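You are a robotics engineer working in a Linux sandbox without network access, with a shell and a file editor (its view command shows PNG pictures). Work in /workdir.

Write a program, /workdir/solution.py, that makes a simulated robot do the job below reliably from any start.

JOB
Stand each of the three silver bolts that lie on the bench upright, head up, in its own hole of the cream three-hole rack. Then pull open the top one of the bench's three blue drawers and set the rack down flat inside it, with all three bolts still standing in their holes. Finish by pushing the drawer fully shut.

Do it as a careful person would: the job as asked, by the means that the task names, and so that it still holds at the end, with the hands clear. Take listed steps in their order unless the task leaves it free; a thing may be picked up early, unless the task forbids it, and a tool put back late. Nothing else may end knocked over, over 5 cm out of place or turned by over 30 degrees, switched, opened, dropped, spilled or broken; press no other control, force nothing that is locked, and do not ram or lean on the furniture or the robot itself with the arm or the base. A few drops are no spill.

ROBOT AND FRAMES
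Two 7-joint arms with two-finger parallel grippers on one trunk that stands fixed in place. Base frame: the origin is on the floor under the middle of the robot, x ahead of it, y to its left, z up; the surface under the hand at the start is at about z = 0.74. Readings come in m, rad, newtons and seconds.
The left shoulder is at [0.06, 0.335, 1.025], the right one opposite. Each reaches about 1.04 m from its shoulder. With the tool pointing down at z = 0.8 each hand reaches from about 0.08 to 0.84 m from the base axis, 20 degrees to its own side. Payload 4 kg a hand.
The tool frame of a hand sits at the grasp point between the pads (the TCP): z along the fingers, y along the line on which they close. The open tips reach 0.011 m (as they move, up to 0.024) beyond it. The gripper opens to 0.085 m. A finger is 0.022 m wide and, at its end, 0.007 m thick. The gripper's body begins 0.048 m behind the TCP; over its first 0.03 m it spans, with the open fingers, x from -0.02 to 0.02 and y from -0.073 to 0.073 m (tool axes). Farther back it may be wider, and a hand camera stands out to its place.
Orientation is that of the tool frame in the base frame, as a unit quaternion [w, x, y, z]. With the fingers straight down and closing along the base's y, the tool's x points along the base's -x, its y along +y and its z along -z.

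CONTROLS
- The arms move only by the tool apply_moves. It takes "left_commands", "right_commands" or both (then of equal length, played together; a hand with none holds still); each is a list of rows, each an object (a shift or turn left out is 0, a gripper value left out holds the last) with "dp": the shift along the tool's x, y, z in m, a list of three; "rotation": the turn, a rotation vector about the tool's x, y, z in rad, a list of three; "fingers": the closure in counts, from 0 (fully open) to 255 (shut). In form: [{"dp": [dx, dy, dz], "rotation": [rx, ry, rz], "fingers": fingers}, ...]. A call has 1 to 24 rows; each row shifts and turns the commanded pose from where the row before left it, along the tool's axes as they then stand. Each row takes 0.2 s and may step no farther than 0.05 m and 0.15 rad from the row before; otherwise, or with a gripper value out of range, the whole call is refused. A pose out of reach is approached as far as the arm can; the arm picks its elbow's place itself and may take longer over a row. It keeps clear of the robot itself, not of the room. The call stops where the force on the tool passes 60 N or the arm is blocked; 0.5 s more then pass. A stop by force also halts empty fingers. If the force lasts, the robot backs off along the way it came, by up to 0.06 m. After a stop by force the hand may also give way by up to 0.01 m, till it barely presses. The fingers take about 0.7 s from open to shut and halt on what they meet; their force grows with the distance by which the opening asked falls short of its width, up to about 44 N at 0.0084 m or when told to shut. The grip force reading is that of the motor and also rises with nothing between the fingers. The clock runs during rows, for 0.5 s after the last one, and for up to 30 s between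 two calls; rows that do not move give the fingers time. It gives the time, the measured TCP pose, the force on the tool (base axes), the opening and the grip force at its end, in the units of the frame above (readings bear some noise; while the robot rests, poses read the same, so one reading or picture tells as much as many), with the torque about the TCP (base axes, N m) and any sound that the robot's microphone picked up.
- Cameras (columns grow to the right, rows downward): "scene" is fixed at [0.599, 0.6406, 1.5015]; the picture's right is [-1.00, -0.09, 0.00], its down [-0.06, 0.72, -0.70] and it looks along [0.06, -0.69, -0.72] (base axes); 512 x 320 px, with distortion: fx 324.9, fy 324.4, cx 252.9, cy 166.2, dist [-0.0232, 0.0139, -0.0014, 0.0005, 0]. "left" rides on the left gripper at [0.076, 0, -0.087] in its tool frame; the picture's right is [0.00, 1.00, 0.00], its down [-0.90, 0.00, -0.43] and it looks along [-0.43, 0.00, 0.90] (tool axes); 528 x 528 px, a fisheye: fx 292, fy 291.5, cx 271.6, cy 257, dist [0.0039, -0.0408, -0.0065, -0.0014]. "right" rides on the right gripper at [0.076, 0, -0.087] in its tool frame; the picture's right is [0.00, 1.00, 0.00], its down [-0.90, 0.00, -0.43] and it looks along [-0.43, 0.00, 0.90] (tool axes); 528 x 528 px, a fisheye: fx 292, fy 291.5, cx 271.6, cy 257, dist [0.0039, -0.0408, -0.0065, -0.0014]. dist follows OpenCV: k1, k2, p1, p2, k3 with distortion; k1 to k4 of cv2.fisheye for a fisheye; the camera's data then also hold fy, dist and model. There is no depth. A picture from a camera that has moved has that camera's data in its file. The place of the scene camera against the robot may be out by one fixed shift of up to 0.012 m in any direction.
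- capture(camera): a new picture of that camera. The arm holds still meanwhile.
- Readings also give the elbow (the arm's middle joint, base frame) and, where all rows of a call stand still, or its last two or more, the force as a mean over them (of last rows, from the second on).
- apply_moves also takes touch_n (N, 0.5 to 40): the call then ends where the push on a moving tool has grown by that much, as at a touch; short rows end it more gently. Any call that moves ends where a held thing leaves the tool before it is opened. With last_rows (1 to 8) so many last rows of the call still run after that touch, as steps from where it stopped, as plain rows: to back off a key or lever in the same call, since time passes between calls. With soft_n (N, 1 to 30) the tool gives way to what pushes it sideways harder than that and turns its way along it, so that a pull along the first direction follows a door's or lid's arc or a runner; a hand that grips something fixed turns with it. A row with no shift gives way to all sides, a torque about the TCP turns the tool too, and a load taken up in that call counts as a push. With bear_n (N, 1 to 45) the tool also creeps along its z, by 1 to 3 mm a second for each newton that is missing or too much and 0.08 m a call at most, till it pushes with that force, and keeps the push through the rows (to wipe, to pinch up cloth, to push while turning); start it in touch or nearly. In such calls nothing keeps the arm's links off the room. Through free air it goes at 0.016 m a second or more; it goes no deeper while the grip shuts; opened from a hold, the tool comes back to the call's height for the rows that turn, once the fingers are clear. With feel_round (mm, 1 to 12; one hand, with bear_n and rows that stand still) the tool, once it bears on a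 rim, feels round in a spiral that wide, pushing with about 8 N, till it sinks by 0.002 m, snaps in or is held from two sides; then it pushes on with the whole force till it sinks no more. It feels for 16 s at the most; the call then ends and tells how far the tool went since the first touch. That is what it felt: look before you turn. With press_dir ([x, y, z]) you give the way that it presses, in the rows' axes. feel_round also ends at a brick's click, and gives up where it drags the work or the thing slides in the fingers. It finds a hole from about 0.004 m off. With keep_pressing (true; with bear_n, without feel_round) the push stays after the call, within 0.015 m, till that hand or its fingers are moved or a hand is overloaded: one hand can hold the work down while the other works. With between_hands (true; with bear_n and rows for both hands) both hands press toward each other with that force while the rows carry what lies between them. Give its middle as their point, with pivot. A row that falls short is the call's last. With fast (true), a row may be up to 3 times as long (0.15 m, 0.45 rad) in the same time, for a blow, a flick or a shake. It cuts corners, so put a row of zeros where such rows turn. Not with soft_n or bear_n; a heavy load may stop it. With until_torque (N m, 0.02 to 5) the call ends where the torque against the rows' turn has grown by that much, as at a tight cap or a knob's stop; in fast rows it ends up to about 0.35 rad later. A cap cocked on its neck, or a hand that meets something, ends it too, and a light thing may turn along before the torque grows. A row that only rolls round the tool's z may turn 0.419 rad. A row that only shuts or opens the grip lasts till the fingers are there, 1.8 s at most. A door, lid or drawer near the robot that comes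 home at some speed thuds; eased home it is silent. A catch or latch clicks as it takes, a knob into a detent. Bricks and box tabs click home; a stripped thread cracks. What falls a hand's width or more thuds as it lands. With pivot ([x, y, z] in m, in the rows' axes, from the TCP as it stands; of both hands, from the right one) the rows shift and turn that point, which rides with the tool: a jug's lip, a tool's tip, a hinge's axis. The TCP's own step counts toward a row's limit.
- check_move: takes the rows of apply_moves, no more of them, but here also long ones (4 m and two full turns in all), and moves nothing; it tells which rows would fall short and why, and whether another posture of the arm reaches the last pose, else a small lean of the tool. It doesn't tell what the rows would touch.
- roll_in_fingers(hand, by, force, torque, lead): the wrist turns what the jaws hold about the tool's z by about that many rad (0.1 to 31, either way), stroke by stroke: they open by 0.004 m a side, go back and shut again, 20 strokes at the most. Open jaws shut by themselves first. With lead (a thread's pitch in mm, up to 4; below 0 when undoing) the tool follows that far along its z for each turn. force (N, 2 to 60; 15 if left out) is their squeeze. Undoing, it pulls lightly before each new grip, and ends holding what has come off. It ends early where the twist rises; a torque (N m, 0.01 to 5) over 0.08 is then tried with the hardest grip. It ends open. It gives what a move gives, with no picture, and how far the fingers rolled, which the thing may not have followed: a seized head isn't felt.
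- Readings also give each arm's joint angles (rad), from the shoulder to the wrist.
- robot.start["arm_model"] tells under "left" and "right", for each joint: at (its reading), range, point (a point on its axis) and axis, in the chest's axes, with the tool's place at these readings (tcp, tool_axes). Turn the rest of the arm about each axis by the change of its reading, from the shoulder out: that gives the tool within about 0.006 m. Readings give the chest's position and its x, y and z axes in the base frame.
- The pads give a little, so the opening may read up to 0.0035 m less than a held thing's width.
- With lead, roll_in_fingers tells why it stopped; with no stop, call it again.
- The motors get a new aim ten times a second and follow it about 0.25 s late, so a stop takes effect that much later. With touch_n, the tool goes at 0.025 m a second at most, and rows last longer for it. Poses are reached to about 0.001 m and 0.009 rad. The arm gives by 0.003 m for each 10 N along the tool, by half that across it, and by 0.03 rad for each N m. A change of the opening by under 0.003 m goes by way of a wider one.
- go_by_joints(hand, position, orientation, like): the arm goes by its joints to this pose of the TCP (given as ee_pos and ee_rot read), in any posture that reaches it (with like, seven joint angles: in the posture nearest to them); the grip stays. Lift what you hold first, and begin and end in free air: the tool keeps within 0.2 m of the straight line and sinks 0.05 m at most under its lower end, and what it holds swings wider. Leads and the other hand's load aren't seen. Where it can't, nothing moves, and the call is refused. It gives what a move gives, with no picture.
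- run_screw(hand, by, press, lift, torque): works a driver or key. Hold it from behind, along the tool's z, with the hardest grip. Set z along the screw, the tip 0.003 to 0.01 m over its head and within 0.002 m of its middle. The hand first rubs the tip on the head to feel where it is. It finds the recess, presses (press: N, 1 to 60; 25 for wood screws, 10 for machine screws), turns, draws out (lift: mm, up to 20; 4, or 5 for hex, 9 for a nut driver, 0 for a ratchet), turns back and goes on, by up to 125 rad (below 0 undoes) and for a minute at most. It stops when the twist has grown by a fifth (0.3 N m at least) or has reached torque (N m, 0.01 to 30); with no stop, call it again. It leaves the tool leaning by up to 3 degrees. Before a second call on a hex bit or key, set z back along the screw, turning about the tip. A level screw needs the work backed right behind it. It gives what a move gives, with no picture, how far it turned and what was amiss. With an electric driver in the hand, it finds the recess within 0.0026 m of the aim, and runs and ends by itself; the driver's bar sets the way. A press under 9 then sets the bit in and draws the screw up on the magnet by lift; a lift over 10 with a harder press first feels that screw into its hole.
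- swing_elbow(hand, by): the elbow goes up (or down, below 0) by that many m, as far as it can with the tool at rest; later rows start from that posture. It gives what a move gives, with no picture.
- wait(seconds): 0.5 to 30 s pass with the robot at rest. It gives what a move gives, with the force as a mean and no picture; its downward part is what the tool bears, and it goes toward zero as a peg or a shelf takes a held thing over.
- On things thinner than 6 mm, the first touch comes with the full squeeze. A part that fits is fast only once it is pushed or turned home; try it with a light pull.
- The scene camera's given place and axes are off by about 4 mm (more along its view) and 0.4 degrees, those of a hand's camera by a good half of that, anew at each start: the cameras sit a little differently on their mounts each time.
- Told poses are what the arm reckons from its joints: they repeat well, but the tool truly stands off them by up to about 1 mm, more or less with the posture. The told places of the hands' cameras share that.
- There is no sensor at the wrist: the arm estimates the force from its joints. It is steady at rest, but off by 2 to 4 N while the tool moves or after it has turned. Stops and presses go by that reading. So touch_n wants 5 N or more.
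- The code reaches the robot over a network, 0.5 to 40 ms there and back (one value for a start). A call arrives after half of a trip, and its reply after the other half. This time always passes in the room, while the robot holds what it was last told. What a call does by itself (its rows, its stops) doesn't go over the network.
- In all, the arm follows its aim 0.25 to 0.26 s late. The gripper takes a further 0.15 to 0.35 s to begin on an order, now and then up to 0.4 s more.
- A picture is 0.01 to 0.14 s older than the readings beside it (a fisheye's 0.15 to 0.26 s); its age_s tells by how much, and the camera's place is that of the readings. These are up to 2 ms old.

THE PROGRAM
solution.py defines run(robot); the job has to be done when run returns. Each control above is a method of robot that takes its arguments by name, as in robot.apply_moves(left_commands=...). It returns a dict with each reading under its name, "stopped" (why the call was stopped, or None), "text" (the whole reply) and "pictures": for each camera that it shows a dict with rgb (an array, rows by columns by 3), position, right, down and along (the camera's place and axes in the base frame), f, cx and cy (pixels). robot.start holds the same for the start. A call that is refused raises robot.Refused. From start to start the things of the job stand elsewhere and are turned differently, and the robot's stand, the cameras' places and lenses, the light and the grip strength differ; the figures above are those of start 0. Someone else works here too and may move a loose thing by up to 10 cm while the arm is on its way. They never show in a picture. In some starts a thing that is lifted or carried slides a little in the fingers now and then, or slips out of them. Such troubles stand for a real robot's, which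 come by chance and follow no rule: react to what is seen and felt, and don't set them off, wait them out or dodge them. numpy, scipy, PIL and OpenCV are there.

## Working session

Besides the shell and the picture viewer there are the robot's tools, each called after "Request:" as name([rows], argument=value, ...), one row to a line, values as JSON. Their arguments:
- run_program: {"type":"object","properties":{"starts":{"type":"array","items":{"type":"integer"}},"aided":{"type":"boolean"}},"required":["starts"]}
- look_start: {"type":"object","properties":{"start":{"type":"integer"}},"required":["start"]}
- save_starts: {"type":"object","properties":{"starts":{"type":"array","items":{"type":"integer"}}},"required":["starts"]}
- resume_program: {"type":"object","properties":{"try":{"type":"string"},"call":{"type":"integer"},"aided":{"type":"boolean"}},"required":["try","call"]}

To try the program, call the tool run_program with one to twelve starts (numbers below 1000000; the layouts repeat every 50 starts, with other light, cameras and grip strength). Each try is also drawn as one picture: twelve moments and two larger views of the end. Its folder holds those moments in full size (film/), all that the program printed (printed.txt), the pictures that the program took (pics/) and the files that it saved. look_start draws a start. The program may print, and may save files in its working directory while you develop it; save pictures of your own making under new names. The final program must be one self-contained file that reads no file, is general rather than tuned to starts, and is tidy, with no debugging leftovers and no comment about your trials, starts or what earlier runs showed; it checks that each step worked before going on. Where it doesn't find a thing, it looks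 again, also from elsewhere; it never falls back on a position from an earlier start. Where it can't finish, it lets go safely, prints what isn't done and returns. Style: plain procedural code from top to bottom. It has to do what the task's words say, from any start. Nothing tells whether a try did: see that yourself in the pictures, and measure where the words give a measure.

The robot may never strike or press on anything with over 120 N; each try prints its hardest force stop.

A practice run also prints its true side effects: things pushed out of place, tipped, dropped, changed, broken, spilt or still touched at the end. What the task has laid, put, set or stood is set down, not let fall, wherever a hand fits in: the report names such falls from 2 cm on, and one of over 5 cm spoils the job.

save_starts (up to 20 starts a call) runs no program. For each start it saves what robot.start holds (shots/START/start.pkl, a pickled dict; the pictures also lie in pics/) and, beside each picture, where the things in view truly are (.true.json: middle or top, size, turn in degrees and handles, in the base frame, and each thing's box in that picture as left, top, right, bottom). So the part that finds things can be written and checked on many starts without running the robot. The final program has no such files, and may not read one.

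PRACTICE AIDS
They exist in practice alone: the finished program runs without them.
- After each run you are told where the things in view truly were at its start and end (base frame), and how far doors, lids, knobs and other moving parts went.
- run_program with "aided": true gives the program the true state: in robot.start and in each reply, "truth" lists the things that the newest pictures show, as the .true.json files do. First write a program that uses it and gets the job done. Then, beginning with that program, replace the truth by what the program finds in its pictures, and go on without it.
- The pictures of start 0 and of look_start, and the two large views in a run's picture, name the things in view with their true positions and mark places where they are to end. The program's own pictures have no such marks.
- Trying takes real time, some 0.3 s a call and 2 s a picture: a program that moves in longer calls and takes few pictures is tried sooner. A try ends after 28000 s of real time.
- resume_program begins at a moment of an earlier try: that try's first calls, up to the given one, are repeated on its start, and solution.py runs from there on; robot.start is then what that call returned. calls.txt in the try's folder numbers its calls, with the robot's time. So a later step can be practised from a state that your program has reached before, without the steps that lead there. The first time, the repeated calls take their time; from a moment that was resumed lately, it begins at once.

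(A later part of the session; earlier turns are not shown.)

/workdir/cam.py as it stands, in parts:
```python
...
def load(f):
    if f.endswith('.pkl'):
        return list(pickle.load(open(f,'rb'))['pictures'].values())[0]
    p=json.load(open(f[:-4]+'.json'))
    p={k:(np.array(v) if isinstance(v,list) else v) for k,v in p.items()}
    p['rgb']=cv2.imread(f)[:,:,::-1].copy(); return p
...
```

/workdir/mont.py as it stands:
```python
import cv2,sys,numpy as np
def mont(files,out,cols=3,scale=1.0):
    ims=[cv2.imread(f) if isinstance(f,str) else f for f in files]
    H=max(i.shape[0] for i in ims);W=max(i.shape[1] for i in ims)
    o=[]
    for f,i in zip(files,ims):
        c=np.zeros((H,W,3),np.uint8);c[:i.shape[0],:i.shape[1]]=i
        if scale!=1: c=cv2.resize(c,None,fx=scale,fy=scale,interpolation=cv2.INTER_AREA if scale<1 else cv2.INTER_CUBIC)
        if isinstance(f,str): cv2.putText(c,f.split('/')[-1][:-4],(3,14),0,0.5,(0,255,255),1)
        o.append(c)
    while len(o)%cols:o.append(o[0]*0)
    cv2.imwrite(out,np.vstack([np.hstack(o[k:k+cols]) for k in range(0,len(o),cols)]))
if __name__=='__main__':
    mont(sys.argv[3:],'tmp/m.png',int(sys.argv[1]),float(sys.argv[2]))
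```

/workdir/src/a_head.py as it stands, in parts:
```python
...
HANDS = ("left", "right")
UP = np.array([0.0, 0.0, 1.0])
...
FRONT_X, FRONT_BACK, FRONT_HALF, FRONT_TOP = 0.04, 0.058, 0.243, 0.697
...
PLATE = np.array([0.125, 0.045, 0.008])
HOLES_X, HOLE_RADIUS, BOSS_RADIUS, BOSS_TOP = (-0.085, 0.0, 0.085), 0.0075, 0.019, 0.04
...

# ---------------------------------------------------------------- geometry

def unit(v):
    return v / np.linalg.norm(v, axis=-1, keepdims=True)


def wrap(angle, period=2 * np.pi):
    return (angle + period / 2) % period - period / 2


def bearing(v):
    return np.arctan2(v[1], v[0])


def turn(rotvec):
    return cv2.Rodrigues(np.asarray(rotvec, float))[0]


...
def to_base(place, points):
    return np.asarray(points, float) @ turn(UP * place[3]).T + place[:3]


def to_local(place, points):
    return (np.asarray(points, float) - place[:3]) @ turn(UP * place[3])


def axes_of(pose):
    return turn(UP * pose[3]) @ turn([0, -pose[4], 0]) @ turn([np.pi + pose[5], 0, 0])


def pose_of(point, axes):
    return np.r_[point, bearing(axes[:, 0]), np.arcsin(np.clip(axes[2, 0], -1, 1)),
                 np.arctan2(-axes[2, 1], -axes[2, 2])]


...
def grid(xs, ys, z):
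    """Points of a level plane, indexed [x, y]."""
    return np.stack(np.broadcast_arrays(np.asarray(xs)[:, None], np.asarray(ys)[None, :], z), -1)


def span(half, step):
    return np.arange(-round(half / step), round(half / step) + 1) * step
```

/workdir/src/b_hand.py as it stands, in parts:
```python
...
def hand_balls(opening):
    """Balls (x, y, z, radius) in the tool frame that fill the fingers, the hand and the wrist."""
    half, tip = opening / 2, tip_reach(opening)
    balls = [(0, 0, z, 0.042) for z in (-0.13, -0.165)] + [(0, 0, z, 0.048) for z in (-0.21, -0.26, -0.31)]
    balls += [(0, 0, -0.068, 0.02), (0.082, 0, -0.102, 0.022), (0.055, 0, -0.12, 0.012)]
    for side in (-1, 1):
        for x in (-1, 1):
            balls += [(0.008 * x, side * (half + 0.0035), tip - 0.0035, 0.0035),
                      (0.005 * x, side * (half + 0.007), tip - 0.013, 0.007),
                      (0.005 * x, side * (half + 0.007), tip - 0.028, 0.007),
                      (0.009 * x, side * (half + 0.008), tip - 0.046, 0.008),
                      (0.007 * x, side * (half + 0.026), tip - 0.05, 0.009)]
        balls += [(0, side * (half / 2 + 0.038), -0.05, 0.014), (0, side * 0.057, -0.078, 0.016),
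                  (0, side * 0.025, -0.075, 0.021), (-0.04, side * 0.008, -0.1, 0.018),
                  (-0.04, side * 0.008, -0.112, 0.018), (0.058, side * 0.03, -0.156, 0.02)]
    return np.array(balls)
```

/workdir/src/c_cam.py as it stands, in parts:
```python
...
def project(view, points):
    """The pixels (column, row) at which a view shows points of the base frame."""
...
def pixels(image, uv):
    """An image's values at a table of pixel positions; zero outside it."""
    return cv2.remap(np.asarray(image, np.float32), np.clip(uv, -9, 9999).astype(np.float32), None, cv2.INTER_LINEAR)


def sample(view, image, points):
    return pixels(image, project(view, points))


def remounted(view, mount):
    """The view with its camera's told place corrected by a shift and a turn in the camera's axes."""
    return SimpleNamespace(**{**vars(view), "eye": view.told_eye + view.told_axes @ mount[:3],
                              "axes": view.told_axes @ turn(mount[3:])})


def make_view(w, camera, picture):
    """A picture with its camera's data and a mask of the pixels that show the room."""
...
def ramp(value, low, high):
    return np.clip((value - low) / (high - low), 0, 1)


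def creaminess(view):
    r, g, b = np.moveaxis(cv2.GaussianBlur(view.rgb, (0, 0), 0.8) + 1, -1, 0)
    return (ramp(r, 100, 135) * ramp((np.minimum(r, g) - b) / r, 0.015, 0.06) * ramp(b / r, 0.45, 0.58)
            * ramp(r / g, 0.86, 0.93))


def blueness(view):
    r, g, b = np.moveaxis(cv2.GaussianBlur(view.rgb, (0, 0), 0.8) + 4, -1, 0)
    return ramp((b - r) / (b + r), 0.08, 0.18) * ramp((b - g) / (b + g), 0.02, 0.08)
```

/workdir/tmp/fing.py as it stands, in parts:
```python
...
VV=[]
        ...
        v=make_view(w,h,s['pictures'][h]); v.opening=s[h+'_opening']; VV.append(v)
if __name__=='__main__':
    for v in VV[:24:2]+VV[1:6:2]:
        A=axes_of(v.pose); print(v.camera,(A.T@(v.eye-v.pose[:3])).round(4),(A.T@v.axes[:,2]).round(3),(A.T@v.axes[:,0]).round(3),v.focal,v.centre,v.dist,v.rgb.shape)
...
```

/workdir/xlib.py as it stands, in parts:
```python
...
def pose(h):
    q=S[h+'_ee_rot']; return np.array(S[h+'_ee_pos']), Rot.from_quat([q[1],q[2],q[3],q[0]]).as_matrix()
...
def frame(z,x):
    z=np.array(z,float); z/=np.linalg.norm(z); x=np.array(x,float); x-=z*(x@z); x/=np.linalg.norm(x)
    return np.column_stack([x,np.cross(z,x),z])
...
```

View /workdir/tmp/m.png

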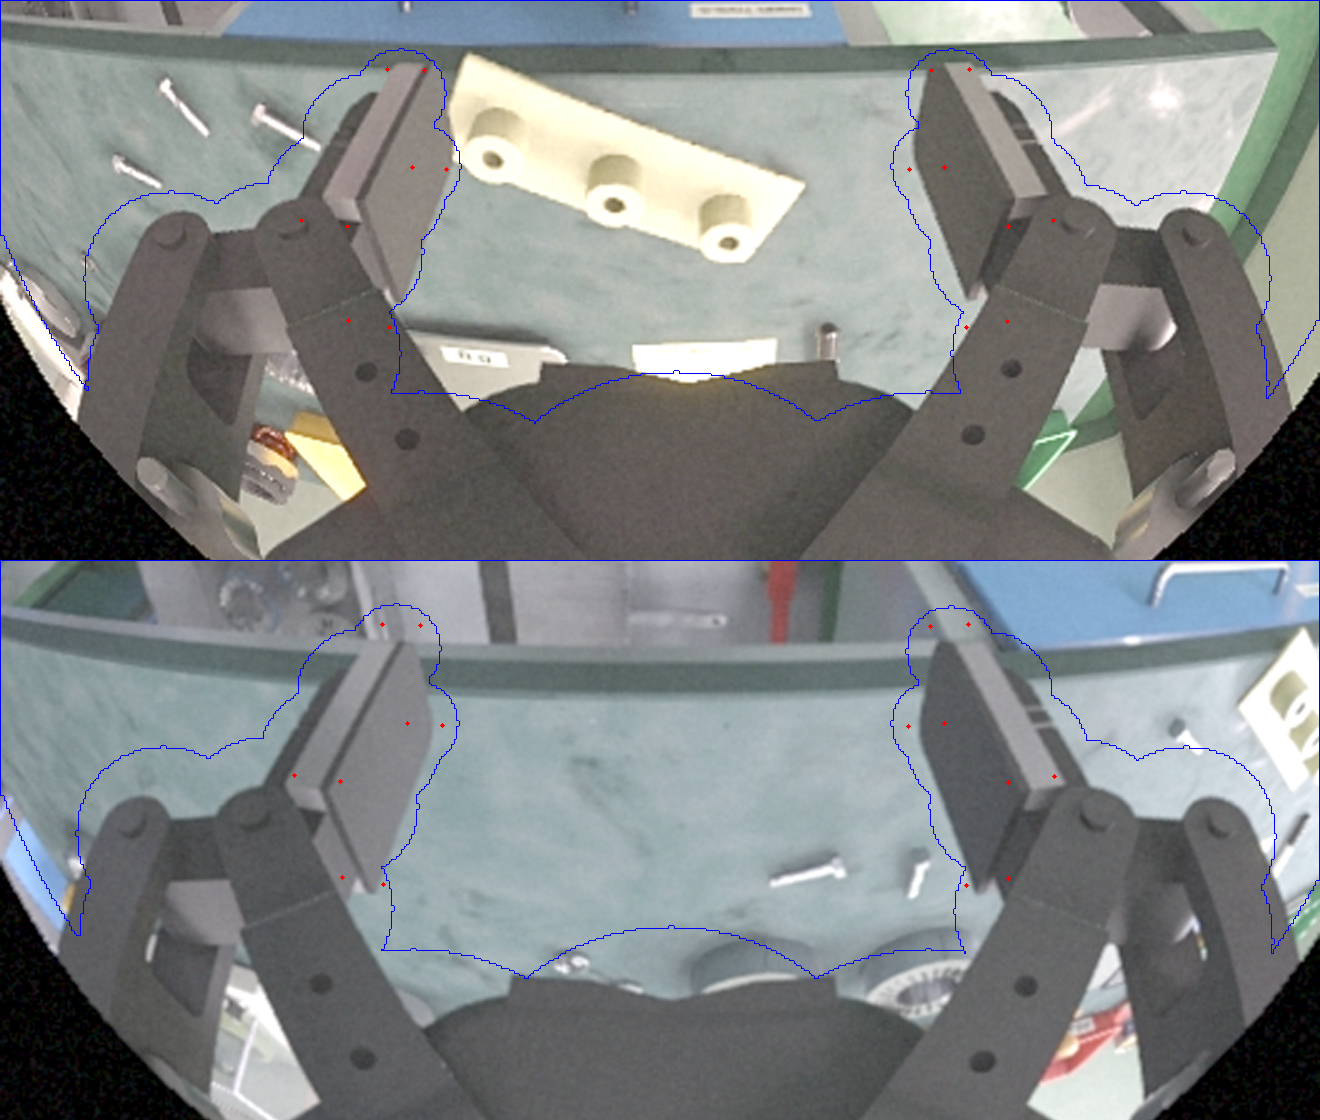

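```bash
cd /workdir; cat > tmp/fing2.py <<'E'
exec(open('tmp/fing.py').read().split("if __name__=='__main__':\n    for v in VV")[0])
def unproj(v,uv,ax,val):
    A=axes_of(v.pose); o=[k for k in range(3) if k!=ax]
    def P(x): p=np.zeros(3); p[ax]=val; p[o]=x; return p
    return P(least_squares(lambda x:project(v,A@P(x)+v.pose[:3])-uv,[0.0,0.0],x_scale=.001).x)
v0=VV[8]
segs=[((924,75),(915,135),1,.0426),((919,165),(964,280),0,-.011),((942,62),(963,62),0,.011),((975,312),(922,402),0,.014),((1120,228),(1154,231),0,.007),((1238,250),(1275,348),0,.0135),((782,362),(830,361),0,.011),((705,379),(760,366),0,.011)]
S=np.array([[unproj(v0,np.array(p)/2.5+[-.5,269.5],ax,val) for p in (a,b)] for a,b,ax,val in segs]); AX=[s[2] for s in segs]
def pts(S,n=7):
    S=np.concatenate([S,S*[1,-1,1]]); t=np.linspace(0,1,n)[None,:,None]
    return (S[:,:1]*(1-t)+S[:,1:]*t).reshape(-1,3),np.repeat(unit(S[:,1]-S[:,0]),n,0)
def seek(v,img,P,T,reach):
    uv=project(v,P); t=unit(project(v,P+T*1e-4)-uv); n=t[:,::-1]*[1,-1]
    s=span(reach+1,.25); val=sum(pixels(img,uv[:,None]+k*t[:,None]+s[None,:,None]*n[:,None]) for k in(-1.5,0,1.5))/3
    g=np.linalg.norm(val[:,:-8]-val[:,8:],axis=-1); i=g.argmax(1)
    return uv+s[i+4][:,None]*n,n,(g.max(1)>8)&(i>0)&(i<g.shape[1]-1)
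def calib(v,S,m=None,reaches=(12,6,3,2)):
    P,T=pts(S); A=axes_of(v.pose); P=P@A.T+v.pose[:3]; T=T@A.T; m=np.zeros(6) if m is None else m; img=cv2.GaussianBlur(v.rgb,(0,0),.7)
    for reach in reaches:
        f,n,ok=seek(remounted(v,m),img,P,T,reach)
        r=least_squares(lambda m:np.r_[((project(remounted(v,m),P)-f)*n).sum(1)*ok,m/np.repeat([.003,.006],3)*.5],m,loss='cauchy',f_scale=reach/5,x_scale=.001); m=r.x
    return m,(f,n,ok),r.fun[:-6]
M=[None]*80
for it in range(4):
    out=[calib(v,S,m,(12,6,3,2) if it!=3 else (3,2)) for v,m in zip(VV,M)]; M=np.array([o[0] for o in out])
    print(it,'mean',(M.mean(0)*1000).round(2),'std',(M.std(0)*1000).round(2),'res',np.median([np.abs(o[2]).mean() for o in out]).round(3))
    M=M-M.mean(0)
    def res(x):
        P,_=pts(S+x.reshape(S.shape))
        pr=(x.reshape(S.shape)*np.array([[[3000 if k==ax else 100 for k in range(3)]]*2 for ax in AX])).ravel()
        return np.concatenate([((project(remounted(v,m),P@axes_of(v.pose).T+v.pose[:3])-o[1][0])*o[1][1]).sum(1)*o[1][2]*(np.abs(o[2])<1.5)*.1 for v,m,o in zip(VV,M,out)]+[pr])
    S=S+least_squares(res,np.zeros(S.size),x_scale=.001).x.reshape(S.shape)
print((S*1000).round(1).tolist())
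out=[calib(v,S) for v in VV]
print('share',np.sort([((np.abs(o[2])<.7)&o[1][2]).mean() for o in out]).round(2)[[0,1,2,3,5,10,40,79]])
print('start4',(out[8][0]*1000).round(1),(out[9][0]*1000).round(1)); print(np.abs(M).max(0).round(4)); print(np.corrcoef(M.T).round(2))
pickle.dump(S,open('tmp/S.pkl','wb'))
E
python3 tmp/fing2.py
```

```text
0 mean [-0.25 -1.44  0.4  10.16  2.92 -0.51] std [ 2.83  2.51  2.32 27.7  19.92 12.18] res 0.424
1 mean [-1.000e-02 -1.120e+00  1.200e+00 -1.168e+01  2.030e+00  1.580e+00] std [ 2.61  2.31  3.06 24.19 16.54 16.33] res 0.313
2 mean [ 0.08 -0.1   0.05 -0.77  2.22  2.24] std [ 2.92  2.55  3.29 24.29 16.87 20.18] res 0.267
3 mean [ 0.05  0.02 -0.02  0.43  2.35  2.12] std [ 2.81  2.54  3.29 23.99 15.89 20.19] res 0.273
[[[4.3, 42.6, 11.9], [-8.0, 42.6, 11.8]], [[-11.0, 43.0, 10.7], [-11.0, 43.7, -17.4]], [[11.0, 43.7, 8.6], [11.0, 47.7, 8.8]], [[14.0, 30.8, -46.5], [14.0, 21.9, -56.9]], [[7.0, 59.6, -29.1], [7.0, 65.0, -31.3]], [[13.5, 72.4, -42.6], [13.5, 70.1, -60.2]], [[11.0, 9.3, -47.9], [11.0, 14.4, -47.9]], [[11.0, 2.5, -49.3], [11.0, 8.0, -47.9]]]
share [0.29 0.37 0.41 0.44 0.71 0.76 0.83 0.88]
start4 [-1.3  1.5 -2.9 -3.7  1.7  0.3] [-2.9  0.1  1.4 -3.2  2.1 -0.2]
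[0.0099 0.0094 0.0102 0.101  0.0759 0.158 ]
[[ 1.    0.09  0.09 -0.16 -0.82  0.61]
 [ 0.09  1.   -0.26  0.78  0.02  0.2 ]
 [ 0.09 -0.26  1.   -0.47 -0.15  0.32]
 [-0.16  0.78 -0.47  1.    0.23 -0.18]
 [-0.82  0.02 -0.15  0.23  1.   -0.46]
 [ 0.61  0.2   0.32 -0.18 -0.46  1.  ]]
```

```bash
cd /workdir; python3 - <<'E'
s=open('tmp/fing2.py').read()
s=s.replace("m=np.zeros(6) if m is None else m; img=cv2.GaussianBlur(v.rgb,(0,0),.7)","""img=cv2.GaussianBlur(v.rgb,(0,0),.7)
    if m is None:
        g=np.sqrt(sum((cv2.Sobel(img,-1,k,1-k)**2).sum(-1) for k in(0,1)))/8; g=cv2.GaussianBlur(g/(cv2.GaussianBlur(g,(0,0),4)+2),(0,0),1.0)
        sh=np.array(list(itertools.product(span(.009,.00075),repeat=3)))
        m=np.r_[sh[sample(v,g,P[None]-(sh@v.told_axes.T)[:,None]).mean(1).argmax()],0,0,0]""")
s=s.replace("reaches=(12,6,3,2)","reaches=(3,2)").replace("(12,6,3,2) if it!=3 else (3,2)","(3,2)").replace("M=M-M.mean(0)","M=M-M.mean(0); M0=M")
s=s.replace("M=[None]*80","M=[None]*80; S=pickle.load(open('tmp/S.pkl','rb'))")
open('tmp/fing2.py','w').write(s)
E
python3 tmp/fing2.py; python3 tmp/fing2.py
```

```text
0 mean [ 0.2  -0.75  0.57 -4.03  0.94  0.68] std [1.54 1.48 2.88 2.73 2.68 2.31] res 0.287
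1 mean [ 0.18  0.01 -0.01  0.2   1.27  0.59] std [1.53 1.48 2.86 2.63 2.65 2.31] res 0.223
2 mean [ 0.17  0.01 -0.    0.16  1.27  0.63] std [1.52 1.48 2.86 2.63 2.5  2.33] res 0.231
3 mean [ 0.17  0.01 -0.    0.14  1.29  0.61] std [1.54 1.48 2.86 2.64 2.66 2.33] res 0.245
[[[-0.1, 42.6, 11.6], [-11.7, 42.6, 9.9]], [[-11.0, 43.0, 11.4], [-11.0, 42.7, -16.7]], [[11.0, 43.6, 8.0], [11.0, 47.5, 8.2]], [[14.1, 33.9, -43.4], [14.1, 25.1, -53.7]], [[7.0, 59.5, -29.7], [7.0, 64.9, -32.1]], [[13.5, 71.9, -44.7], [13.5, 69.5, -62.8]], [[11.0, 9.3, -48.6], [11.0, 14.4, -48.6]], [[11.0, 3.3, -49.8], [11.0, 8.8, -48.5]]]
share [0.68 0.78 0.79 0.8  0.81 0.83 0.88 0.93]
start4 [-1.4  2.3 -3.5  0.7  2.3  0. ] [-2.8  0.9  0.8  1.3  1.7 -0.2]
[0.0045 0.0041 0.0085 0.0078 0.01   0.0067]
[[ 1.   -0.12 -0.07 -0.06 -0.16  0.03]
 [-0.12  1.   -0.14  0.02  0.07  0.11]
 [-0.07 -0.14  1.   -0.06 -0.14 -0.06]
 [-0.06  0.02 -0.06  1.   -0.1  -0.05]
 [-0.16  0.07 -0.14 -0.1   1.   -0.08]
 [ 0.03  0.11 -0.06 -0.05 -0.08  1.  ]]
0 mean [ 0.17  0.01 -0.    0.17  1.22  0.58] std [1.53 1.48 2.87 2.66 2.51 2.33] res 0.252
1 mean [ 0.18  0.02 -0.01  0.26  1.14  0.6 ] std [1.54 1.47 2.86 2.66 2.61 2.29] res 0.25
2 mean [ 0.17  0.01 -0.01  0.16  1.23  0.57] std [1.53 1.48 2.86 2.61 2.6  2.3 ] res 0.253
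3 mean [ 0.18  0.01 -0.01  0.27  1.15  0.59] std [1.51 1.48 2.85 2.57 2.4  2.24] res 0.261
[[[-4.1, 42.6, 11.7], [-13.6, 42.6, 7.6]], [[-11.0, 43.1, 12.3], [-11.0, 42.6, -15.8]], [[11.0, 43.5, 8.0], [11.0, 47.4, 8.2]], [[14.1, 36.6, -40.5], [14.1, 28.1, -50.2]], [[7.0, 59.6, -29.9], [7.0, 65.1, -32.2]], [[13.5, 71.6, -46.8], [13.4, 69.2, -65.5]], [[10.9, 9.3, -48.6], [11.0, 14.4, -48.6]], [[10.9, 3.8, -49.6], [10.9, 9.3, -48.4]]]
share [0.68 0.72 0.75 0.75 0.77 0.79 0.84 0.89]
start4 [-1.3  2.4 -3.5  1.   1.3  0.6] [-2.6  0.9  0.8  1.6 -0.4  0.3]
[0.0044 0.0041 0.0085 0.0076 0.0089 0.0065]
[[ 1.   -0.12 -0.07 -0.06 -0.04 -0.02]
 [-0.12  1.   -0.14  0.03  0.08  0.12]
 [-0.07 -0.14  1.   -0.07 -0.17 -0.05]
 [-0.06  0.03 -0.07  1.   -0.11 -0.05]
 [-0.04  0.08 -0.17 -0.11  1.    0.03]
 [-0.02  0.12 -0.05 -0.05  0.03  1.  ]]
```

```bash
cd /workdir; python3 - <<'E'
s=open('tmp/fing2.py').read()
s=s.replace("M=[None]*80; S=pickle.load(open('tmp/S.pkl','rb'))","""M=[None]*80
v0=remounted(v0,np.array([-1.4,2.3,-3.5,.7,1.5,0])/1000)
S=np.array([[unproj(v0,np.array(p)/2.5+[-.5,269.5],ax,val) for p in (a,b)] for a,b,ax,val in segs])
NN=np.array([np.cross(unit(s[1]-s[0]),np.eye(3)[ax]) for s,ax in zip(S,AX)])[:,None]""")
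s=s.replace("pts(S+x.reshape(S.shape))","pts(S+x.reshape(-1,2,1)*NN)").replace("pr=(x.reshape(S.shape)*np.array([[[3000 if k==ax else 100 for k in range(3)]]*2 for ax in AX])).ravel()","pr=x*10")
s=s.replace("np.zeros(S.size),x_scale=.001).x.reshape(S.shape)","np.zeros(16),x_scale=.001).x.reshape(-1,2,1)*NN")
open('tmp/fing2.py','w').write(s)
E
python3 tmp/fing2.py | head -8
```

```text
0 mean [ 0.21  0.17 -0.36  4.74  1.16  0.92] std [1.47 1.49 2.79 3.03 3.96 2.83] res 0.551
1 mean [ 0.14 -0.04  0.07 -0.68  1.54  0.44] std [1.43 1.48 2.82 2.6  3.12 2.65] res 0.263
2 mean [0.17 0.01 0.04 0.01 1.31 0.56] std [1.51 1.48 2.85 2.62 2.75 2.36] res 0.194
3 mean [ 0.16  0.    0.02 -0.    1.41  0.54] std [1.53 1.48 2.86 2.74 2.6  2.33] res 0.186
[[[6.0, 42.6, 11.3], [-6.5, 42.6, 11.3]], [[-11.0, 42.8, 7.5], [-11.0, 42.7, -21.4]], [[11.0, 43.8, 8.0], [11.0, 47.7, 8.2]], [[14.0, 31.1, -46.7], [14.0, 22.2, -57.1]], [[7.0, 61.2, -30.7], [7.0, 66.7, -32.7]], [[13.5, 71.7, -45.7], [13.5, 69.3, -64.1]], [[11.0, 9.5, -48.7], [11.0, 14.5, -48.7]], [[11.0, 1.5, -50.3], [11.0, 7.2, -48.8]]]
share [0.81 0.82 0.82 0.85 0.86 0.88 0.95 1.  ]
start4 [-1.4  2.3 -3.5  0.5  2.2  0. ] [-2.8  0.9  0.8  0.7  1.7 -0.1]
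[0.0044 0.0041 0.0085 0.008  0.0097 0.0066]
```

```bash
cd /workdir; cat >> src/c_cam.py <<'E'


def mean_under(image, shape, clear=None, least=0.6):
    """For every cell of a map, the mean of its clear cells under a shape laid on that cell."""
    kernel = (shape / shape.sum()).astype(np.float32)
    if clear is None:
        return cv2.filter2D(image, -1, kernel, borderType=cv2.BORDER_CONSTANT)
    return mean_under(image * clear, shape) / np.maximum(mean_under(clear, shape), least)


def turned_patch(half, step, yaw):
    """The coordinates of a square patch of map cells, along and across a yaw."""
    local = to_local(np.r_[0, 0, 0, yaw], grid(span(half, step), span(half, step), 0))
    return local[..., 0], local[..., 1]


def peak(score):
    return np.unravel_index(score.argmax(), score.shape)


def along(segments, count):
    """Points spread over line segments, and the direction of the segment at each."""
    segments = np.asarray(segments, float)
    points = np.linspace(segments[:, 0], segments[:, 1], count, axis=1)
    return points.reshape(-1, 3), np.repeat(unit(segments[:, 1] - segments[:, 0]), count, axis=0)


def fit_edges(view, image, model, start, spread, reaches, contrast):
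    """Adjust a model's parameters until its edges lie on those of the image.

    model(parameters, step) gives the pixels of the edge points, each moved by step along its edge.
    A grey image must be brighter to the left of an edge; in a colour image any change counts.
    Returns the parameters and which of the points ended on an edge.
    """
    values = np.array(start, float)
    for reach in reaches:
        uv = model(values, 0)
        tangent = unit(model(values, 1e-4) - uv)
        normal = tangent[:, ::-1] * [-1, 1]
        offsets = span(reach + 1, 0.25)
        lines = uv[:, None] + offsets[:, None] * normal[:, None]
        profile = np.mean([pixels(image, lines + k * tangent[:, None]) for k in (-1, 0, 1)], axis=0)
        drop = profile[:, :-8] - profile[:, 8:]
        if drop.ndim == 3:
            drop = np.linalg.norm(drop, axis=-1)
        else:
            drop *= pixels(view.clear, lines[:, 4:-4])
        best = drop.argmax(axis=1)
        good = (drop.max(axis=1) > contrast) & (best > 0) & (best < drop.shape[1] - 1)
        found = uv + offsets[best + 4, None] * normal
        fit = least_squares(
            lambda x: np.r_[((model(x, 0) - found) * normal).sum(axis=1) * good, 0.3 * (x - start) / spread],
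            values, loss="cauchy", f_scale=reach / 5, x_scale=spread)
        values = fit.x
    return values, good & (np.abs(fit.fun[:len(good)]) < 1.3)


def calibrate(w, view):
    """Find how a hand's camera sits on its mount from the outline of that hand's open gripper."""
    half = np.array(GRIPPER_OUTLINE) / 1000
    points, tangents = along(np.concatenate([half, half * [1, -1, 1]]), 7)
    axes = axes_of(view.pose)
    points, tangents = points @ axes.T + view.pose[:3], tangents @ axes.T
    image = cv2.GaussianBlur(view.rgb, (0, 0), 0.7)
    edges = np.sqrt(sum((cv2.Sobel(image, -1, k, 1 - k) ** 2).sum(axis=-1) for k in (0, 1))) / 8
    edges = cv2.GaussianBlur(edges / (cv2.GaussianBlur(edges, (0, 0), 4) + 2), (0, 0), 1)
    shifts = np.array(list(itertools.product(span(0.007, 0.0007), span(0.007, 0.0007), span(0.012, 0.001))))
    told = remounted(view, np.zeros(6))
    shift = shifts[sample(told, edges, points - (shifts @ told.axes.T)[:, None]).mean(axis=1).argmax()]
    mount, on_edge = fit_edges(
        view, image, lambda x, step: project(remounted(view, x), points + step * tangents),
        np.r_[shift, 0, 0, 0], np.full(6, 0.004), (3, 2), 8)
    if on_edge.mean() > w.mount_quality[view.camera]:
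        w.mount[view.camera], w.mount_quality[view.camera] = mount, on_edge.mean()
E
python3 - <<'E'
s=open('src/a_head.py').read()
s=s.replace('''

# ---------------------------------------------------------------- geometry''','''
# Straight pieces of the outline of one half of the open gripper, in mm in the tool frame.
GRIPPER_OUTLINE = (
    ((6.0, 42.6, 11.3), (-6.5, 42.6, 11.3)), ((-11.0, 42.8, 7.5), (-11.0, 42.7, -21.4)),
    ((11.0, 43.8, 8.0), (11.0, 47.7, 8.2)), ((14.0, 31.1, -46.7), (14.0, 22.2, -57.1)),
    ((7.0, 61.2, -30.7), (7.0, 66.7, -32.7)), ((13.5, 71.7, -45.7), (13.5, 69.3, -64.1)),
    ((11.0, 9.5, -48.7), (11.0, 14.5, -48.7)), ((11.0, 1.5, -50.3), (11.0, 7.2, -48.8)))


# ---------------------------------------------------------------- geometry''')
open('src/a_head.py','w').write(s)
s=open('src/b_hand.py').read()
s=s.replace("[(0, 0, -0.068, 0.02), (0.082","[(0.082").replace("(0, side * 0.025, -0.075, 0.021),","(0, side * 0.016, -0.068, 0.021),")
open('src/b_hand.py','w').write(s)
E
cat > src/d_rack.py <<'E'


# ---------------------------------------------------------------- finding the rack and the drawer

def hole_tops(rack):
    return to_base(rack, [(x, 0, BOSS_TOP) for x in HOLES_X])


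def rack_edges(view, rack, holes):
    """The rack's edges that a view can show, in the rack's frame: points, directions and kinds.

    The kinds are 0 for the plate's long sides, 1 for its ends and 2 for the rims of the given holes.
    """
    eye = to_local(rack, view.eye)
    corners = np.array([(-1, -1, 0), (1, -1, 0), (1, 1, 0), (-1, 1, 0), (-1, -1, 0)]) * (PLATE - 0.0004)
    parts = []
    for side in range(4):
        points, tangents = along([corners[side:side + 2]], 14 if side % 2 else 30)
        facing = (eye - points[0]) @ np.cross(tangents[0], UP) > 0
        points[:, 2] = 0.0006 if facing else PLATE[2] - 0.0004
        sight = points + (eye - points) * np.linspace(0, BOSS_TOP / max(eye[2], 0.05), 12)[:, None, None]
        gaps = [np.hypot(sight[..., 0] - x, sight[..., 1]).min(axis=0) for x in HOLES_X]
        shown = np.min(gaps, axis=0) > BOSS_RADIUS + 0.002
        shown[[0, -1]] = False
        parts.append((points[shown], tangents[shown], np.full(shown.sum(), side % 2)))
    ring = np.array([turn(UP * a)[:, 0] for a in np.arange(16) * np.pi / 8])
    for hole in holes:
        parts.append((ring * HOLE_RADIUS + (HOLES_X[hole], 0, BOSS_TOP), np.cross(ring, UP), np.full(16, 2)))
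    points, tangents, kinds = (np.concatenate(part) for part in zip(*parts))
    shown = sample(view, view.clear, to_base(rack, points)[None])[0] > 0.9
    return points[shown], tangents[shown], kinds[shown]


def fit_rack(view, guess, holes=()):
    """The rack's exact place near a guess and the share of its outline found there, or None."""
    r, _, b = np.moveaxis(cv2.GaussianBlur(view.rgb, (0, 0), 0.7), -1, 0)
    wide = np.clip(0.012 * view.focal[0] / np.linalg.norm(guess[:3] - view.eye), 4, 16)
    place = guess
    for reaches, rims in (((wide, wide / 2), ()), ((3, 2), holes)):
        points, tangents, kinds = rack_edges(view, place, rims)
        if (kinds == 0).sum() < 12 or (kinds > 0).sum() < 4:
            return None
        place, on_edge = fit_edges(
            view, r - 0.6 * b, lambda x, step: project(view, to_base(x, points + step * tangents)),
            place, np.array([0.05, 0.05, 1e-5, 0.3]), reaches, 12)
        place[2] = guess[2]
    share = min(on_edge[kinds == 0].mean(), on_edge[kinds > 0].mean())
    return (place, share) if share > 0.55 else None


def spot_rack(views, around, half):
    """The likeliest rough places of the rack within a square about a point, best first."""
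    step = 0.01 if half > 0.4 else 0.005
    points = grid(around[0] + span(half, step), around[1] + span(half, step), around[2] + 0.012)
    maps = [(sample(view, creaminess(view), points), sample(view, view.clear, points)) for view in views]
    yaws = np.arange(36) * np.pi / 36
    scores = []
    for yaw in yaws:
        x, y = np.abs(turned_patch(0.17, step, yaw))
        out = np.maximum(x - PLATE[0], y - PLATE[1])
        scores.append(sum(np.maximum(mean_under(cream, out < 0, clear)
                                     - mean_under(cream, (out > 0) & (out < 0.025), clear, 0.3), 0)
                          for cream, clear in maps))
    scores, places = np.array(scores), []
    while len(places) < 4 and scores.max() > 0.3:
        k, i, j = peak(scores)
        places.append(np.r_[points[i, j, :2], around[2], yaws[k]])
        scores[:, np.linalg.norm(points - points[i, j], axis=-1) < 0.06] = 0
    return places


def find_rack(views, around, half, holes=()):
    """The rack's place by the view that shows it best, or None."""
    for guess in spot_rack(views, around, half):
        fits = [(fit[1] + 0.3 * view.fisheye, fit[0]) for view in views if (fit := fit_rack(view, guess, holes))]
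        if fits:
            return max(fits, key=lambda fit: fit[0])[1]
    return None


def spot_drawer(views, rack):
    """The rough place of the top drawer's handle, from an upright blue face below the rack, or None."""
    step = 0.0125
    floor = grid(rack[0] + span(0.85, step), rack[1] + span(0.85, step), 0)
    maps = []
    for view in views:
        blue = blueness(view) * view.clear
        over, *under = (sample(view, blue, floor + UP * (FRONT_TOP - d)) for d in (-0.04, 0.02, 0.1, 0.2, 0.3, 0.4))
        maps.append((np.mean(under, axis=0) * (0.4 + 0.6 * under[0]) * (1 - over), np.mean(under, axis=0)))
    best, place = 0.4, None
    for yaw in bearing(rack) + span(2.0, 0.05):
        axes = turn(UP * yaw)
        x, y = np.abs(turned_patch(0.31, step, yaw))
        line, total = ramp(x, step, 0), 0
        for view, (face, blue) in zip(views, maps):
            score = (mean_under(face, line * (y < FRONT_HALF))
                     - 0.5 * mean_under(blue, line * (y > FRONT_HALF) * (y < 0.3)))
            total = total + np.maximum(score, 0) * ramp((floor - view.eye) @ axes[:, 0], 0.02, 0.15)
        behind, beside, _ = np.moveaxis((rack[:3] - floor) @ axes, -1, 0)
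        total = total * ((behind > 0) & (behind < 0.4) & (np.abs(beside) < 0.55) & (floor @ axes[:, 0] > 0.25))
        if total.max() > best:
            best, place = total.max(), np.r_[floor[peak(total)] - FRONT_X * axes[:, 0], yaw]
    return place
E
cat > dev.py <<'E'
import sys,pickle,json,time,glob,os
for f in sorted(glob.glob('/workdir/src/[a-y]_*.py')): exec(compile(open(f).read(),f,'exec'))
if 'hand_pose' not in globals():
    def hand_pose(w,hand):
        return pose_of(w.now[hand+"_ee_pos"],Rotation.from_quat(np.roll(w.now[hand+"_ee_rot"],-1)).as_matrix())
from mont import mont
def start_truth(i):
    T={};B={}
    for c in ['scene','left','right']:
        for t in json.load(open(f'shots/{i}/pics/000_{c}.true.json'))['things']:
            T[t['name']]=t
            if t['name']=='bolt': B[tuple(t['centre'])]=np.r_[t['centre'],np.radians(t['yaw']+180)]
    d=T['top bench drawer'];r=T['rotor rack']
    return np.r_[r['centre'][:2],.74,np.radians(r['yaw']+90)],np.r_[d['handles'][0][:2],0,bearing(-np.array(d['axis']))],list(B.values())
def start_views(i):
    s=pickle.load(open(f'shots/{i}/start.pkl','rb'))
    w=SimpleNamespace(now=s,mount={c:np.zeros(6) for c in s['pictures']},mount_quality={h:.5 for h in HANDS})
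    for h in HANDS: calibrate(w,make_view(w,h,s['pictures'][h]))
    return w,[make_view(w,c,p) for c,p in s['pictures'].items()]
def file_view(w,f,opening=0.0853):
    from cam import load
    p=load(f); c=f[:-4].split('_')[-1]
    if c in HANDS:
        A=np.array([p['right'],p['down'],p['along']]).T@np.array([[0,1,0],[-.903,0,-.43],[-.43,0,.903]])
        w.now[c+'_ee_pos']=p['position']-A@[.076,0,-.087]; w.now[c+'_ee_rot']=np.roll(Rotation.from_matrix(A).as_quat(),1); w.now[c+'_opening']=opening
    return make_view(w,c,p)
E
cat > tmp/t1.py <<'E'
exec(open('dev.py').read())
w,V=start_views(4); rack,dr,_=start_truth(4)
for h,ids in(('left',[2,5,7,9,12,14]),('right',[18,20,23,25,28,44])):
    for i in ids:
        v=file_view(w,'runs/006_start4/pics/%03d_%s.png'%(i,h),.01 if i==44 else .085); o=[]
        for holes in((),(0,1,2)):
            f=fit_rack(v,rack+[.004,-.003,0,.02],holes); o.append(f and (((f[0]-rack)*1000).round(1),f[1].round(2)))
        print(h,i,o)
for i in range(40):
    t=time.time(); w,V=start_views(i); rack,dr,_=start_truth(i)
    r=find_rack(V,[.6,0,.74],1.0); d=spot_drawer(V,rack)
    print(i,r is not None and (((r-rack)[:2]*1000).round(),np.degrees(wrap(r[3]-rack[3],np.pi)).round()),(to_local(dr,d[:3])[:2]*1000).round(),np.degrees(wrap(d[3]-dr[3])).round(),round(time.time()-t,1),end=' ;; ' if i%2==0 else '\n')
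E
python3 tmp/t1.py 2>&1 | sed 's/np.float64//g; s/array//g' || true
```

```text
left 2 [(([1. , 1. , 0. , 0.7]), (1.0)), (([1.2, 1.1, 0. , 1.1]), (1.0))]
left 5 [(([-1.2,  3. ,  0. ,  3.9]), (0.59)), (([-1.4,  2.5,  0. ,  4. ]), (0.96))]
left 7 [(([1.8, 0.9, 0. , 4.3]), (1.0)), None]
left 9 [(([-2.9, -0.1,  0. , 27.8]), (1.0)), (([-2.7,  0. ,  0. , 28.8]), (0.97))]
left 12 [(([-0.6,  0.2,  0. , -5.9]), (0.64)), (([-1.1,  0.7,  0. , -9.3]), (0.87))]
left 14 [(([  3.4,  -0.6,   0. , -64.2]), (0.63)), None]
right 18 [(([-1.2, -0.4,  0. ,  6.2]), (1.0)), (([-1.4, -0.8,  0. ,  5.8]), (1.0))]
right 20 [(([-2.8,  1.6,  0. ,  8. ]), (0.6)), (([-2.8,  1.4,  0. ,  8.4]), (0.66))]
right 23 [None, None]
right 25 [(([-1.1,  0.6,  0. ,  4.2]), (0.98)), (([-1.2,  0.6,  0. ,  4. ]), (0.98))]
right 28 [(([-2.2,  0.5,  0. ,  2.7]), (0.69)), (([-2.2,  0.6,  0. ,  4.1]), (0.58))]
right 44 [(([-2.7, -1.9,  0. , -0.6]), (0.96)), (([-2.3, -1.4,  0. ,  1.4]), (0.89))]
0 (([3., 3.]), (1.0)) [ 4. 20.] -2.0 2.7 ;; 1 (([-2., -1.]), (-0.0)) [-8. -7.] 1.0 2.8
2 (([-7.,  6.]), (-0.0)) [-18.   3.] -1.0 2.9 ;; 3 (([-2.,  0.]), (1.0)) [-11.   1.] -1.0 2.9
4 (([-0.,  3.]), (0.0)) [-6. -4.] -1.0 2.9 ;; 5 False [ -9. -12.] 2.0 3.1
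6 (([ 2., -2.]), (1.0)) [-4.  8.] -0.0 2.9 ;; 7 (([5., 1.]), (-0.0)) [ 1. -9.] -1.0 2.8
8 (([5., 7.]), (-0.0)) [ -9. -10.] 4.0 2.7 ;; 9 (([10., 15.]), (0.0)) [-11.  -7.] 3.0 2.8
10 (([2., 2.]), (0.0)) [-21.  -7.] -2.0 2.7 ;; 11 (([ 1., -1.]), (0.0)) [-17.   4.] -1.0 2.7
12 (([5., 2.]), (0.0)) [-11.   1.] -2.0 2.7 ;; 13 (([ 3., -9.]), (1.0)) [-2. -7.] 3.0 2.7
14 (([ -0., -19.]), (1.0)) [-5.  8.] -1.0 2.8 ;; 15 (([-1.,  2.]), (1.0)) [-17.   0.] -0.0 2.6
16 (([ 0., 16.]), (-1.0)) [ -7. -17.] 3.0 2.8 ;; 17 (([1., 0.]), (0.0)) [ -4. -23.] 2.0 2.8
18 (([1., 1.]), (0.0)) [ -2. -16.] 1.0 2.7 ;; 19 (([ 2., -0.]), (0.0)) [-7. -8.] 3.0 2.8
20 (([2., 0.]), (0.0)) [ -6. -14.] 2.0 2.8 ;; 21 (([-1.,  1.]), (1.0)) [-28.  -9.] -3.0 2.7
22 (([-10.,   6.]), (0.0)) [-12. -12.] 3.0 2.7 ;; 23 (([19., -4.]), (-0.0)) [ 6. 17.] -2.0 2.9
24 (([ 6., -3.]), (-0.0)) [ 2. -0.] 1.0 2.7 ;; 25 (([4., 2.]), (-0.0)) [-11.  -0.] -1.0 2.9
26 (([3., 2.]), (1.0)) [ -8. -24.] 3.0 2.9 ;; 27 (([11.,  3.]), (0.0)) [-17.   8.] -2.0 2.8
28 (([-2.,  1.]), (-0.0)) [-10. -26.] 3.0 2.7 ;; 29 (([5., 3.]), (-1.0)) [-10.   3.] -1.0 2.8
30 (([ 2., -3.]), (0.0)) [-14.  -4.] -2.0 3.0 ;; 31 (([3., 1.]), (-0.0)) [ -7. -14.] 1.0 2.9
32 (([4., 5.]), (0.0)) [-14.   8.] -0.0 2.9 ;; 33 (([-2., -1.]), (-0.0)) [-4. -6.] 1.0 3.0
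34 (([2., 1.]), (0.0)) [-9. -9.] 2.0 2.8 ;; 35 (([ 1., -1.]), (-0.0)) [4. 2.] 1.0 2.8
36 (([2., 4.]), (0.0)) [ 5. 11.] 0.0 2.9 ;; 37 (([3., 2.]), (0.0)) [-11. -14.] 2.0 2.8
38 (([ 3., -0.]), (-0.0)) [4. 1.] 2.0 2.8 ;; 39 (([ 2., -1.]), (-0.0)) [-6. -3.] 1.0 3.0
```

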